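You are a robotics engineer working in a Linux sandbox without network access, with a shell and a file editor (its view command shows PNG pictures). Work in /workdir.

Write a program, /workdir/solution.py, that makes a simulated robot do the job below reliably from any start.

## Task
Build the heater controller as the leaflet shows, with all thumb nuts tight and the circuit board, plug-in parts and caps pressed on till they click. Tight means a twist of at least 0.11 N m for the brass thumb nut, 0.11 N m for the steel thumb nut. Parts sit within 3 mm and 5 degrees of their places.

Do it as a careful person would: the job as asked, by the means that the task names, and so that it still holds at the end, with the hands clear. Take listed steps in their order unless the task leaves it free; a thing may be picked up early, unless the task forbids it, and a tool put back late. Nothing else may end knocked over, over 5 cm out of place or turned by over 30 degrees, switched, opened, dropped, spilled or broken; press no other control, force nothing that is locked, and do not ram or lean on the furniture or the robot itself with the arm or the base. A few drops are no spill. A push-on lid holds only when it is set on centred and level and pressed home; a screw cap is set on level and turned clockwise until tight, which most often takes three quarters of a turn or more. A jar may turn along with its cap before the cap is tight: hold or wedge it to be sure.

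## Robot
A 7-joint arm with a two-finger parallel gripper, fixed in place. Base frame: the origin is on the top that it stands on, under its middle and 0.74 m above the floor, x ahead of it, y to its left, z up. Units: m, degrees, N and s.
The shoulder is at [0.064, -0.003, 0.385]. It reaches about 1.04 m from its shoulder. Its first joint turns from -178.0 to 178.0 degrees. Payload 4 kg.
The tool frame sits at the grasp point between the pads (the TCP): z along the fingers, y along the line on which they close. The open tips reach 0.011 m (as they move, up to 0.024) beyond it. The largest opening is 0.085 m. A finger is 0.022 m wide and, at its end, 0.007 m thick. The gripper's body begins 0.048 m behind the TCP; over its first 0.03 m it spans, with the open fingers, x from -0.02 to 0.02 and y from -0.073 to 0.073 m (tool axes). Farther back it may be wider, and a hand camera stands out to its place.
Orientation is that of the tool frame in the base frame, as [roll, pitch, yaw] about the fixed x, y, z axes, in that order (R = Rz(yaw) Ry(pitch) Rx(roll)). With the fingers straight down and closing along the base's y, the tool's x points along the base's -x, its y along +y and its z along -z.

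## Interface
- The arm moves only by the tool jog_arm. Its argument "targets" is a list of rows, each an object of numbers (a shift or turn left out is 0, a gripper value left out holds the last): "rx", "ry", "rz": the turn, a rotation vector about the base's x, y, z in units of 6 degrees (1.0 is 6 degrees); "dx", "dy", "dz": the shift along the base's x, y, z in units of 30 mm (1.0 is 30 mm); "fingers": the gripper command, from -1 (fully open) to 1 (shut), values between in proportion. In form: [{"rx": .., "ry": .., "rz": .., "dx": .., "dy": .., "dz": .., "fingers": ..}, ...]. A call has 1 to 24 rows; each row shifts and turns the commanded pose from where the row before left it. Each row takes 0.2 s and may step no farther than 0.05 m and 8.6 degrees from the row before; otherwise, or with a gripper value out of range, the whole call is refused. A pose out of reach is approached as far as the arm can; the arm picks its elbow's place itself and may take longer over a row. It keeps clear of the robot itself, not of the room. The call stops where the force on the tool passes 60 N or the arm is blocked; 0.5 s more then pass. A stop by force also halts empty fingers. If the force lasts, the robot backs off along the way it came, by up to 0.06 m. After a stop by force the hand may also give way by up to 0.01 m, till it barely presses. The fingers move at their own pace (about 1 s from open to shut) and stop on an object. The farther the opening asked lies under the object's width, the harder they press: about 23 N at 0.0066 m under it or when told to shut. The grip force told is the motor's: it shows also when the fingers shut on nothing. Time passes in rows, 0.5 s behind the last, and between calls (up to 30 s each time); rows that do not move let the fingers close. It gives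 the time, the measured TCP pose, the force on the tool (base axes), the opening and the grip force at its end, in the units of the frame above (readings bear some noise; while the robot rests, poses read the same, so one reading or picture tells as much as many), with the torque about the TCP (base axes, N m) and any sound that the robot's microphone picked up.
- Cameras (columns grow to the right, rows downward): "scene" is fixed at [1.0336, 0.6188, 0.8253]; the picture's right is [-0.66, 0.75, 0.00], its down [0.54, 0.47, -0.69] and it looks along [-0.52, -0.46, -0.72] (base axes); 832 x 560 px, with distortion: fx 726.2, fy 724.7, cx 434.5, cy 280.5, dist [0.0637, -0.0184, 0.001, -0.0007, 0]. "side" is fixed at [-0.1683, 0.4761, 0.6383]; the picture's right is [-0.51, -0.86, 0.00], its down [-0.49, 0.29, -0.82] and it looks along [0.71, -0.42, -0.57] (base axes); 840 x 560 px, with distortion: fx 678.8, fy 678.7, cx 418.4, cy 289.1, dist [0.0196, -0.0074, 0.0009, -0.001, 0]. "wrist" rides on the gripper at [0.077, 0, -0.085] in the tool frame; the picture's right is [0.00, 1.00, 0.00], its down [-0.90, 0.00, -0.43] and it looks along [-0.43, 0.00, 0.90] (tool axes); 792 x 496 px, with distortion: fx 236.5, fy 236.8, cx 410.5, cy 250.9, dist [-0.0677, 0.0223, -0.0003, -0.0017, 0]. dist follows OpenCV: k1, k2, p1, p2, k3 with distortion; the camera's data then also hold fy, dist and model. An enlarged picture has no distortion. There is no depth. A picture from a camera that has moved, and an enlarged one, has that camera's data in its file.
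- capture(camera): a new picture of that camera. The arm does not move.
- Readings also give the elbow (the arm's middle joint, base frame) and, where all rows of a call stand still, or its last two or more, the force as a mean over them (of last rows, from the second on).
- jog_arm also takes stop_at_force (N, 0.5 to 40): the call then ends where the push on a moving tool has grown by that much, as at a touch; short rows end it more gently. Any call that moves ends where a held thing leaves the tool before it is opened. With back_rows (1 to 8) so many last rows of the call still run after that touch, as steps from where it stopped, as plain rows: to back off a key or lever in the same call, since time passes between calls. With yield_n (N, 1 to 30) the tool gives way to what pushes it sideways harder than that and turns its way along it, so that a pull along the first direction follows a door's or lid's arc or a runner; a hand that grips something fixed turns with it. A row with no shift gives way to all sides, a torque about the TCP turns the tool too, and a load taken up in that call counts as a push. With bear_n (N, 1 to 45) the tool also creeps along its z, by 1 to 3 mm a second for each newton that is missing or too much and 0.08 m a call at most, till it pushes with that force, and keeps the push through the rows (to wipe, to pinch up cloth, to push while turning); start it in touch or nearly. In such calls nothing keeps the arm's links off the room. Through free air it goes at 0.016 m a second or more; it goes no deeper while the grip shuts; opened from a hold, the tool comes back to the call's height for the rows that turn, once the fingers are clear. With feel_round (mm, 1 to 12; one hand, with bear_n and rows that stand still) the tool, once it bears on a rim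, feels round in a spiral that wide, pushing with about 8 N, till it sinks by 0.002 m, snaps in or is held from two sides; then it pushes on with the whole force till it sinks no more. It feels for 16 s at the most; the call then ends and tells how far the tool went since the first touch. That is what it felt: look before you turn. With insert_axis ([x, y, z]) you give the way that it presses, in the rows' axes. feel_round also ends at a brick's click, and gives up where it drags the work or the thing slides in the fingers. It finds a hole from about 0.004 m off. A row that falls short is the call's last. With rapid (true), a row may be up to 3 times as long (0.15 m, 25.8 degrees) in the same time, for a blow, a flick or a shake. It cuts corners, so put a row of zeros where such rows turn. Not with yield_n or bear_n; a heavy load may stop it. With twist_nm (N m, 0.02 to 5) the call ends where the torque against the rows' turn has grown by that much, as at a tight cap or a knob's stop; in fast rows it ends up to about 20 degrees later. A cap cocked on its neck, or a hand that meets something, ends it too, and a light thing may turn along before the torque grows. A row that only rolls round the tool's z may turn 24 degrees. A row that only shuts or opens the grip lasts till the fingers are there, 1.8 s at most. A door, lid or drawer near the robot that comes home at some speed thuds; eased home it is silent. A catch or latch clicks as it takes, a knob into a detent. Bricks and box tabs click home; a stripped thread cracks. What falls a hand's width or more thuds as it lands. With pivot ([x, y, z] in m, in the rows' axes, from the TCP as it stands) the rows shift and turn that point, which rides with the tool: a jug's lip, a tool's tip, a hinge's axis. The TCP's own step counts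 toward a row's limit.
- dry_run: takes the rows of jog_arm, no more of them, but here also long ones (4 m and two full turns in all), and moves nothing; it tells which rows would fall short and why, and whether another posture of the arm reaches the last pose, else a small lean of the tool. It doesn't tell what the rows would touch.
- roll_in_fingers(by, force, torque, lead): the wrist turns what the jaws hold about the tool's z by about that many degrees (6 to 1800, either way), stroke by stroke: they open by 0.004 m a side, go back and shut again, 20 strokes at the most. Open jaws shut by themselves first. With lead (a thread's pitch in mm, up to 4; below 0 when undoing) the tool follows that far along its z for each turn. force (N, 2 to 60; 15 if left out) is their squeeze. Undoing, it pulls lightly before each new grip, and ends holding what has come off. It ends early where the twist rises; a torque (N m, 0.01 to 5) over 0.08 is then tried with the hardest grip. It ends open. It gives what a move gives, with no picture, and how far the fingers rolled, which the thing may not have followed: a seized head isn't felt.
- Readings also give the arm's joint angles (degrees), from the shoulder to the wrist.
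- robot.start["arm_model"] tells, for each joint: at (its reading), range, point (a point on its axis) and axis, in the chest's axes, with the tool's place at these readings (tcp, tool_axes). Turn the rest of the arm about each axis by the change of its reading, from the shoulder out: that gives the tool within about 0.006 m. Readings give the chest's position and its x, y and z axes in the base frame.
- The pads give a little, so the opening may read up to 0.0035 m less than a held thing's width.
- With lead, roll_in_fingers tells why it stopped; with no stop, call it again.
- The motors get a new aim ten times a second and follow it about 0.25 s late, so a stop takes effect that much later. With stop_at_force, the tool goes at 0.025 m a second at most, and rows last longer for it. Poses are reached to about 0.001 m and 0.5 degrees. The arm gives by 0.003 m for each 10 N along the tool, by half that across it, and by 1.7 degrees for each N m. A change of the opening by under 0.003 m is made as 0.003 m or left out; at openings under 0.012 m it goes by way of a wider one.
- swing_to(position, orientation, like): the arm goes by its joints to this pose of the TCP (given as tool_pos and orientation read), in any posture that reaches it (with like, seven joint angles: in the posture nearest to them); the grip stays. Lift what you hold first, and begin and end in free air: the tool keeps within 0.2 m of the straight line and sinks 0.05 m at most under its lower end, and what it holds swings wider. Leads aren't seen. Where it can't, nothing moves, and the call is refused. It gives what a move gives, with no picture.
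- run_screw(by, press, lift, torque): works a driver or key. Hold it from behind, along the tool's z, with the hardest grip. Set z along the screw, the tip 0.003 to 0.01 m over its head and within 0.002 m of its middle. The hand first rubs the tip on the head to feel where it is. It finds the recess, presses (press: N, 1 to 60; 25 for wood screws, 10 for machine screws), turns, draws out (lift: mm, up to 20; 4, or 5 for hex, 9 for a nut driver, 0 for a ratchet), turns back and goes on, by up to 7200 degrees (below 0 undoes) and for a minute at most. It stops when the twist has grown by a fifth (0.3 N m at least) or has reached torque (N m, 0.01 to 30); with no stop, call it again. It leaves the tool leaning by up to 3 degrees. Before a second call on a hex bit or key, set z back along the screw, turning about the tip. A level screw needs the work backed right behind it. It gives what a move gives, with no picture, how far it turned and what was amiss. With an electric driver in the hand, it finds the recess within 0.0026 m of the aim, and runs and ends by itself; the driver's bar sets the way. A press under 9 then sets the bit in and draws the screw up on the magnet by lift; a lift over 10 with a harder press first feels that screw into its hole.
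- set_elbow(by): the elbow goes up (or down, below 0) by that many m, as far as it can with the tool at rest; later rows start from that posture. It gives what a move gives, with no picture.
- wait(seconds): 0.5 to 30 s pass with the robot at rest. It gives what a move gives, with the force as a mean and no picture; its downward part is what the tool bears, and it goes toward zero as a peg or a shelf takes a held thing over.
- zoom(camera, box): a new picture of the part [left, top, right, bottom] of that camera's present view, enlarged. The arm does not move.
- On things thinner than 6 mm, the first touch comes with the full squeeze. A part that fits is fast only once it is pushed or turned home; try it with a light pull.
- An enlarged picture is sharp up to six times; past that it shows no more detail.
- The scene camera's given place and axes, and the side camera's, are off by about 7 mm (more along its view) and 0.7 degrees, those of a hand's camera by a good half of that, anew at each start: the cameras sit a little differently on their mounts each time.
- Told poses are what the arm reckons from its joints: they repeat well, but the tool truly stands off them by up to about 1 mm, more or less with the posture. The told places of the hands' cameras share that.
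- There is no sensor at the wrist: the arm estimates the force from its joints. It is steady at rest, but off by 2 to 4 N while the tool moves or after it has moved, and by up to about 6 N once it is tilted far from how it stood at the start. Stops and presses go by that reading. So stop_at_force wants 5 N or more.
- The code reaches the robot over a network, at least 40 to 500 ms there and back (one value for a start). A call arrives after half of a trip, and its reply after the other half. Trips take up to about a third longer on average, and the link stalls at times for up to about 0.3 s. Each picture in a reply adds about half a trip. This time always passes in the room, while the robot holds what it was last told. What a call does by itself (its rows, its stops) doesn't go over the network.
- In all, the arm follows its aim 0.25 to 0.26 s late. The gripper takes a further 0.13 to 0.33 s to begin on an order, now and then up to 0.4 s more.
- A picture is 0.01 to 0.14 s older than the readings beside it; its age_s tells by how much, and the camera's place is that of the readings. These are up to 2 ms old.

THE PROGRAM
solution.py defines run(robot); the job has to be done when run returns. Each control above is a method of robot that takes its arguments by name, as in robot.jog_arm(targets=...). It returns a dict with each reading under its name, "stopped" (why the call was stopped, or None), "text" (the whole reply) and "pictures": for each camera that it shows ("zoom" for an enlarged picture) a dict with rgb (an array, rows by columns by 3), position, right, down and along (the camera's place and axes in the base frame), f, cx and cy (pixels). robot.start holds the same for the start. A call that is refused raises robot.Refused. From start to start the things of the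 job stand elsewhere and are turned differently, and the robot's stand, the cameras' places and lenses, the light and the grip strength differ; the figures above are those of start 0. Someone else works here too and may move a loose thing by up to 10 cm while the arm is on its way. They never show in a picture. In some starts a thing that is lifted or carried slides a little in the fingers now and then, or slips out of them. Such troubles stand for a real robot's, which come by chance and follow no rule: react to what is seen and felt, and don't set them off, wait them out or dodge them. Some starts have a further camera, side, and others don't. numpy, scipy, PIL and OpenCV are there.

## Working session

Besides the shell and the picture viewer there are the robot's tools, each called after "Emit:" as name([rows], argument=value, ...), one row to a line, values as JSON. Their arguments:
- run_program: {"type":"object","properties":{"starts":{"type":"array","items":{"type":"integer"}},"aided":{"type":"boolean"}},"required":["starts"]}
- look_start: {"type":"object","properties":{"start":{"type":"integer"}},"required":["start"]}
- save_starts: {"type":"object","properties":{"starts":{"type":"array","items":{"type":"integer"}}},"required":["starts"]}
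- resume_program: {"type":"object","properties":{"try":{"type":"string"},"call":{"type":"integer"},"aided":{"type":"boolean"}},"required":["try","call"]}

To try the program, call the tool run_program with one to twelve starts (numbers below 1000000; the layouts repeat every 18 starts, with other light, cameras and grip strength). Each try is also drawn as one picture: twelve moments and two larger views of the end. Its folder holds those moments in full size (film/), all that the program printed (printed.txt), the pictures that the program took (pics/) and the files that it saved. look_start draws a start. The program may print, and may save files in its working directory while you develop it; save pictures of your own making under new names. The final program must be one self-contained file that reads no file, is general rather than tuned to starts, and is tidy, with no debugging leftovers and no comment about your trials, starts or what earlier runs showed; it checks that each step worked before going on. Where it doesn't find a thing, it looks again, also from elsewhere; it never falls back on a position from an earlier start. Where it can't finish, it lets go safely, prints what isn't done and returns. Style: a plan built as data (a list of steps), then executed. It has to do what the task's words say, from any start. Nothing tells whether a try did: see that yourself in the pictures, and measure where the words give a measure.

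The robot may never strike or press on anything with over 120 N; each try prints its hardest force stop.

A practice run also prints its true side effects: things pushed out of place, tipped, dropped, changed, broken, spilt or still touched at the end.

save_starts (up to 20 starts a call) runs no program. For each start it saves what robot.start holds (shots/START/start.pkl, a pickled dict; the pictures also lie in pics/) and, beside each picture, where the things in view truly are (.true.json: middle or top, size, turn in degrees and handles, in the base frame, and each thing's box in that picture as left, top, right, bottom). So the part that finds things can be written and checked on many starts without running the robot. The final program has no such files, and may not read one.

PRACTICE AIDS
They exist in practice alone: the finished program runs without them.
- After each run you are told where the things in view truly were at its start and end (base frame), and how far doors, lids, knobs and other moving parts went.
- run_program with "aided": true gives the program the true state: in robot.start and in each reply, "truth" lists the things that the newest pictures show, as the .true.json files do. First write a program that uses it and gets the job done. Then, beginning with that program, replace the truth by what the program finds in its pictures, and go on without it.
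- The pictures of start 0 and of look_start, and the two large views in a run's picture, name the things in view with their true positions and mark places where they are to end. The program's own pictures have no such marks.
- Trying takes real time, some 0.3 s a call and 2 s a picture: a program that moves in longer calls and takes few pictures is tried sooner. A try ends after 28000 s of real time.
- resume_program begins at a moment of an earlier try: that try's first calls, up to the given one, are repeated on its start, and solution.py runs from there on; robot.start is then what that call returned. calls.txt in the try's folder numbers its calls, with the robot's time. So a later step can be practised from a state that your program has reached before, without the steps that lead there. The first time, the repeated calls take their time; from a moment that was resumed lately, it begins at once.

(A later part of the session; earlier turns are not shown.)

View /tmp/ends.png

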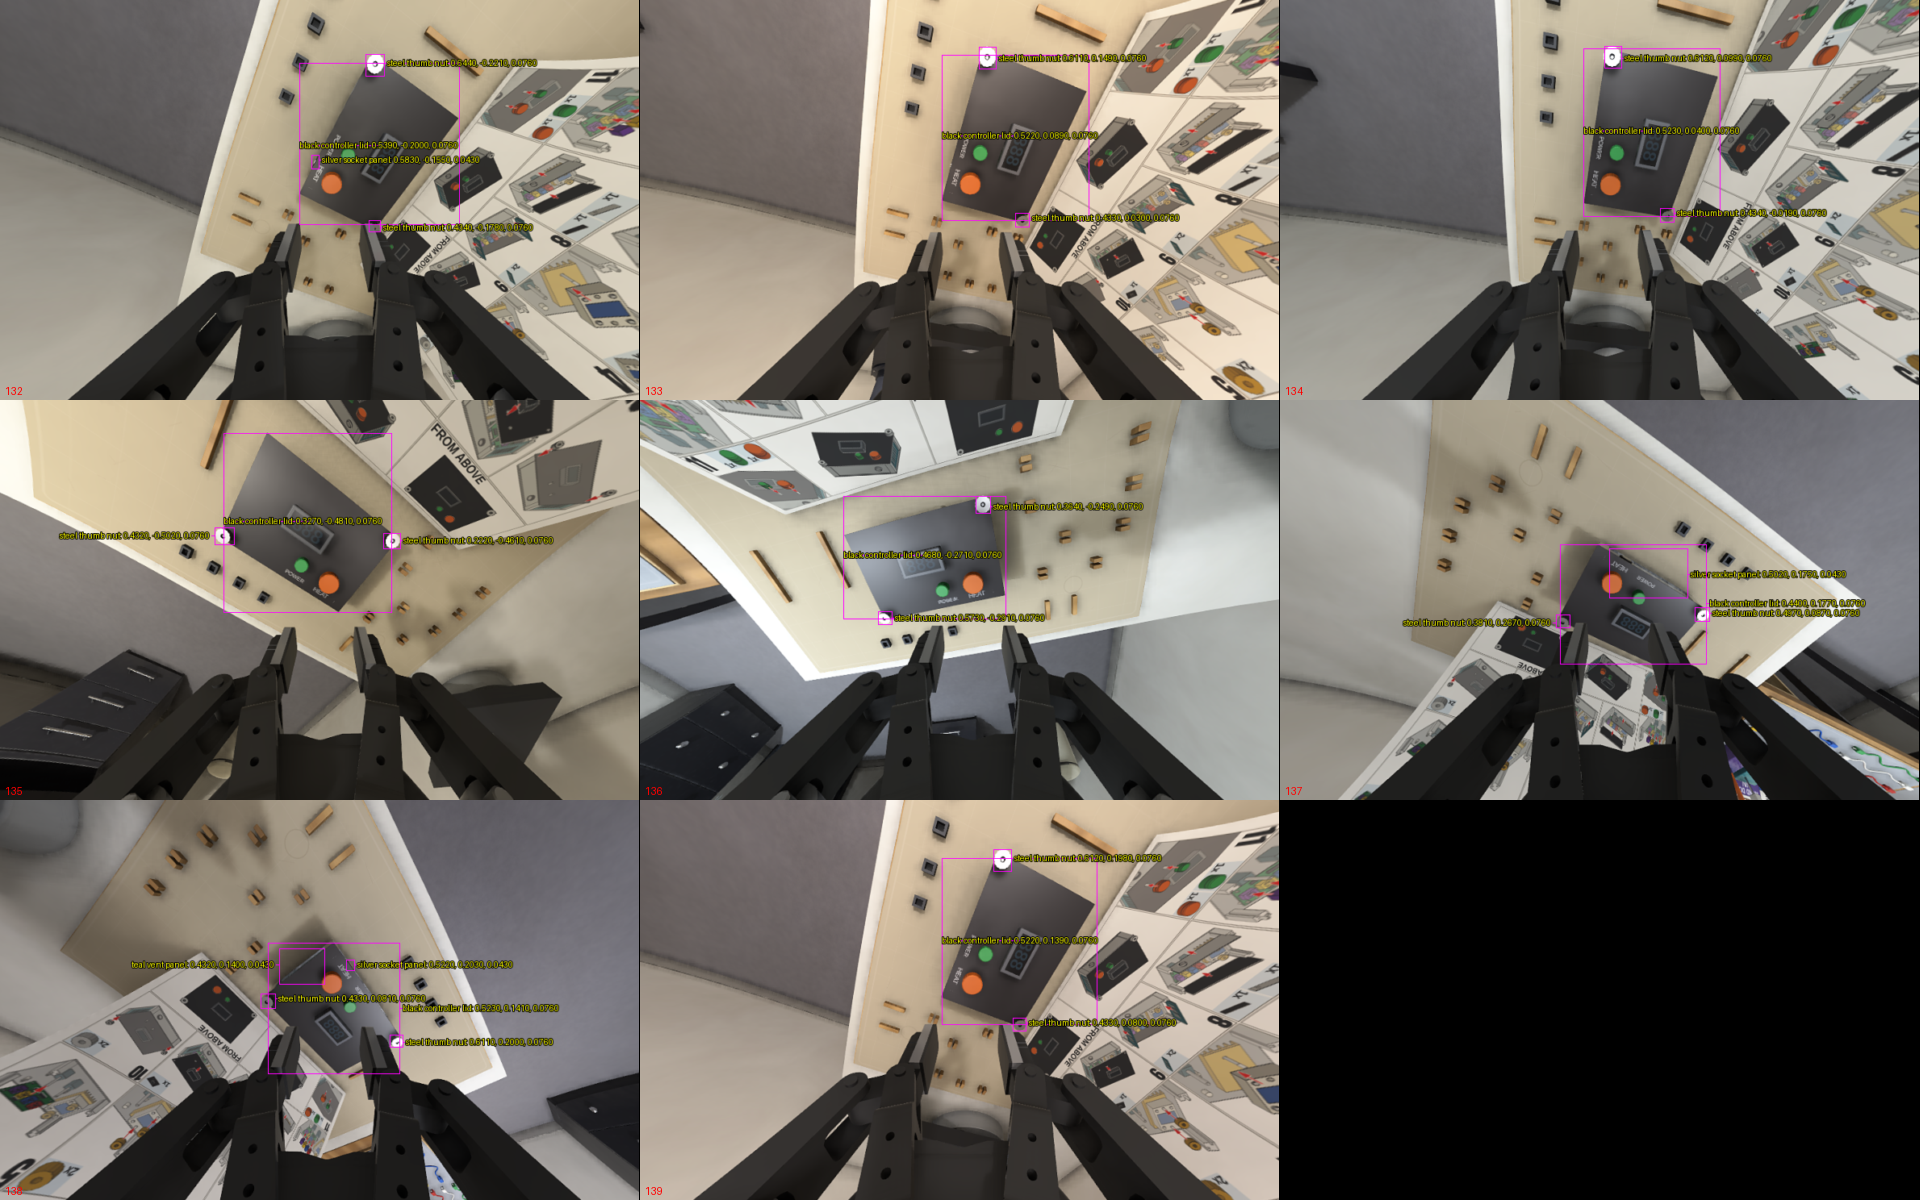

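```bash
cd /workdir; grep -nE "^(import|from) " solution.py; echo ---; grep -nEi "\bopen\(|pickle|imread|imwrite|np\.load|truth|debug|trial|start [0-9]|earlier run|TODO" solution.py; echo ---; grep -n "print(" solution.py; echo ---; sed -n 1,12p solution.py; cat src/80_plan.py; echo ---; for d in runs/026_*; do echo "$d: $(tail -n 4 $d/printed.txt | tr '\n' ' ' | cut -c1-330)"; done
```

```text
6:import itertools
7:from contextlib import suppress
8:from dataclasses import dataclass, replace
9:from functools import cache, cached_property
11:import cv2
12:import numpy as np
13:from scipy.optimize import least_squares
14:from scipy.spatial.transform import Rotation
---
---
2346:                print(f"Trouble: {trouble}.")
2418:        print(f"Trouble: {trouble}.")
2421:    print(f"Not done: {', '.join(missing)}." if missing else "The heater controller is built.")
---
"""Builds the heater controller that the leaflet shows.

Things are found by fitting their known edges to pictures of the hand camera. Grasps are chosen by a
small planner that checks reach and clearance. Lengths are in metres unless they are marked with MM.
"""
import itertools
from contextlib import suppress
from dataclasses import dataclass, replace
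from functools import cache, cached_property

import cv2
import numpy as np


# ---------------------------------------------------------------------------------------- the plan

@dataclass
class Step:
    """One part, where it goes and how it is made fast there."""
    part: str
    seat: tuple                     # x, y, z in mm and the yaw, in the frame of what it goes onto
    entry: float                    # how high over its seat it first meets what takes it, mm
    play: float                     # how near it has to be brought over the seat, mm
    fastening: str = "lay"          # lay, press or screw
    most_tilt: float = 41           # how far the fingers may slant against its axis, degrees
    onto: str = "chassis"

    def suits(self, grasp):
        centred = np.linalg.norm(grasp.pose[:2, 3]) < 1.6 * MM
        return grasp.tilt < self.most_tilt and (centred or self.fastening != "screw")

    def seats(self, receiver):
        """The poses in which the part sits rightly."""
        first = receiver.pose @ shift(*np.array(self.seat[:3]) * MM) @ turn("z", self.seat[3])
        return [first @ turn("z", yaw) for yaw in np.arange(0, 360, 360 / (KINDS[self.part].symmetry or 12))]

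    def nearest_seat(self, receiver, pose):
        """The seat that is turned most like this pose, in the receiver's frame."""
        return inverse(receiver.pose) @ min(self.seats(receiver), key=lambda seat: apart(seat, pose)[1])


PLAN = [
    Step("heat sink", (50, 0, 0, 0), STUD_TOP, 0.9),
    Step("relay", (50, 0, 12, 0), STUD_TOP - 12, 0.9),
    *[Step("brass nut", (x, y, 32.2, 0), STUD_TOP - 32.2, 0.7, "screw", 4) for x, y in STUDS],
    Step("circuit board", (*BOARD_MIDDLE, STANDOFF_TOP, 0), PEG_TOP - STANDOFF_TOP, 0.7, "press", 16),
    *[Step(f"{colour} plug", (x, 0, 3.95, 0), 7, 0.4, "press", 11, "circuit board") for colour, x in SOCKETS.items()],
    Step("silver panel", (0, 60.04, 0, 0), POST_TOP, 0.45),
    Step("black panel", (0, -60.04, 0, 0), POST_TOP, 0.45),
    *[Step("vent panel", (x, 0, 0, 90), POST_TOP, 0.45) for x in (90.04, -90.04)],
    Step("lid", (0, 0, POST_TOP, 0), SHAFT_TOP - POST_TOP, 0.7),
    *[Step("steel nut", (x, y, LID_TOP, 0), LID_STUD_TOP - LID_TOP, 0.7, "screw", 4) for x, y in LID_STUDS],
    *[Step(f"{colour} cap", (x, y, 54.4, 0), SHAFT_TOP - 54.4, 0.6, "press", 11) for colour, (x, y) in SHAFTS.items()],
]


def run(robot):
    place = Workplace(robot, [step.part for step in PLAN])
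    fitter = Fitter(place)
    try:
        place.find_chassis()
        place.calibrate()
        place.survey()
        for step, part in zip(PLAN, place.parts):
            if not part.seated and not fitter.fit_part(part, step):
                break
    except SETBACKS as trouble:
        print(f"Trouble: {trouble}.")
    fitter.withdraw()
    missing = [part.name for part in place.parts if not part.seated]
    print(f"Not done: {', '.join(missing)}." if missing else "The heater controller is built.")
---
runs/026_start100: The heater controller is built. 
runs/026_start101: Trouble: the relay is no longer where it was. Trouble: the arm was stopped on its way (the held thing left the tool; the commanded pose is now the measured one). The heater controller is built. 
runs/026_start102: Trouble: the blue plug has slipped out. Trouble: the arm was stopped on its way (the held thing left the tool; the commanded pose is now the measured one). The heater controller is built. 
runs/026_start103: The heater controller is built. 
runs/026_start104: Trouble: the steel nut does not sit right. Trouble: the steel nut does not sit right. Trouble: the steel nut does not sit right. Not done: steel nut, steel nut, green cap, orange cap. 
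runs/026_start105: The heater controller is built. 
runs/026_start106: Trouble: the relay has slipped out. The heater controller is built. 
runs/026_start107: Trouble: there is no clear way for the arm. Trouble: the green cap is no longer where it was. Trouble: the arm was stopped on its way (the held thing left the tool; the commanded pose is now the measured one). The heater controller is built. 
```

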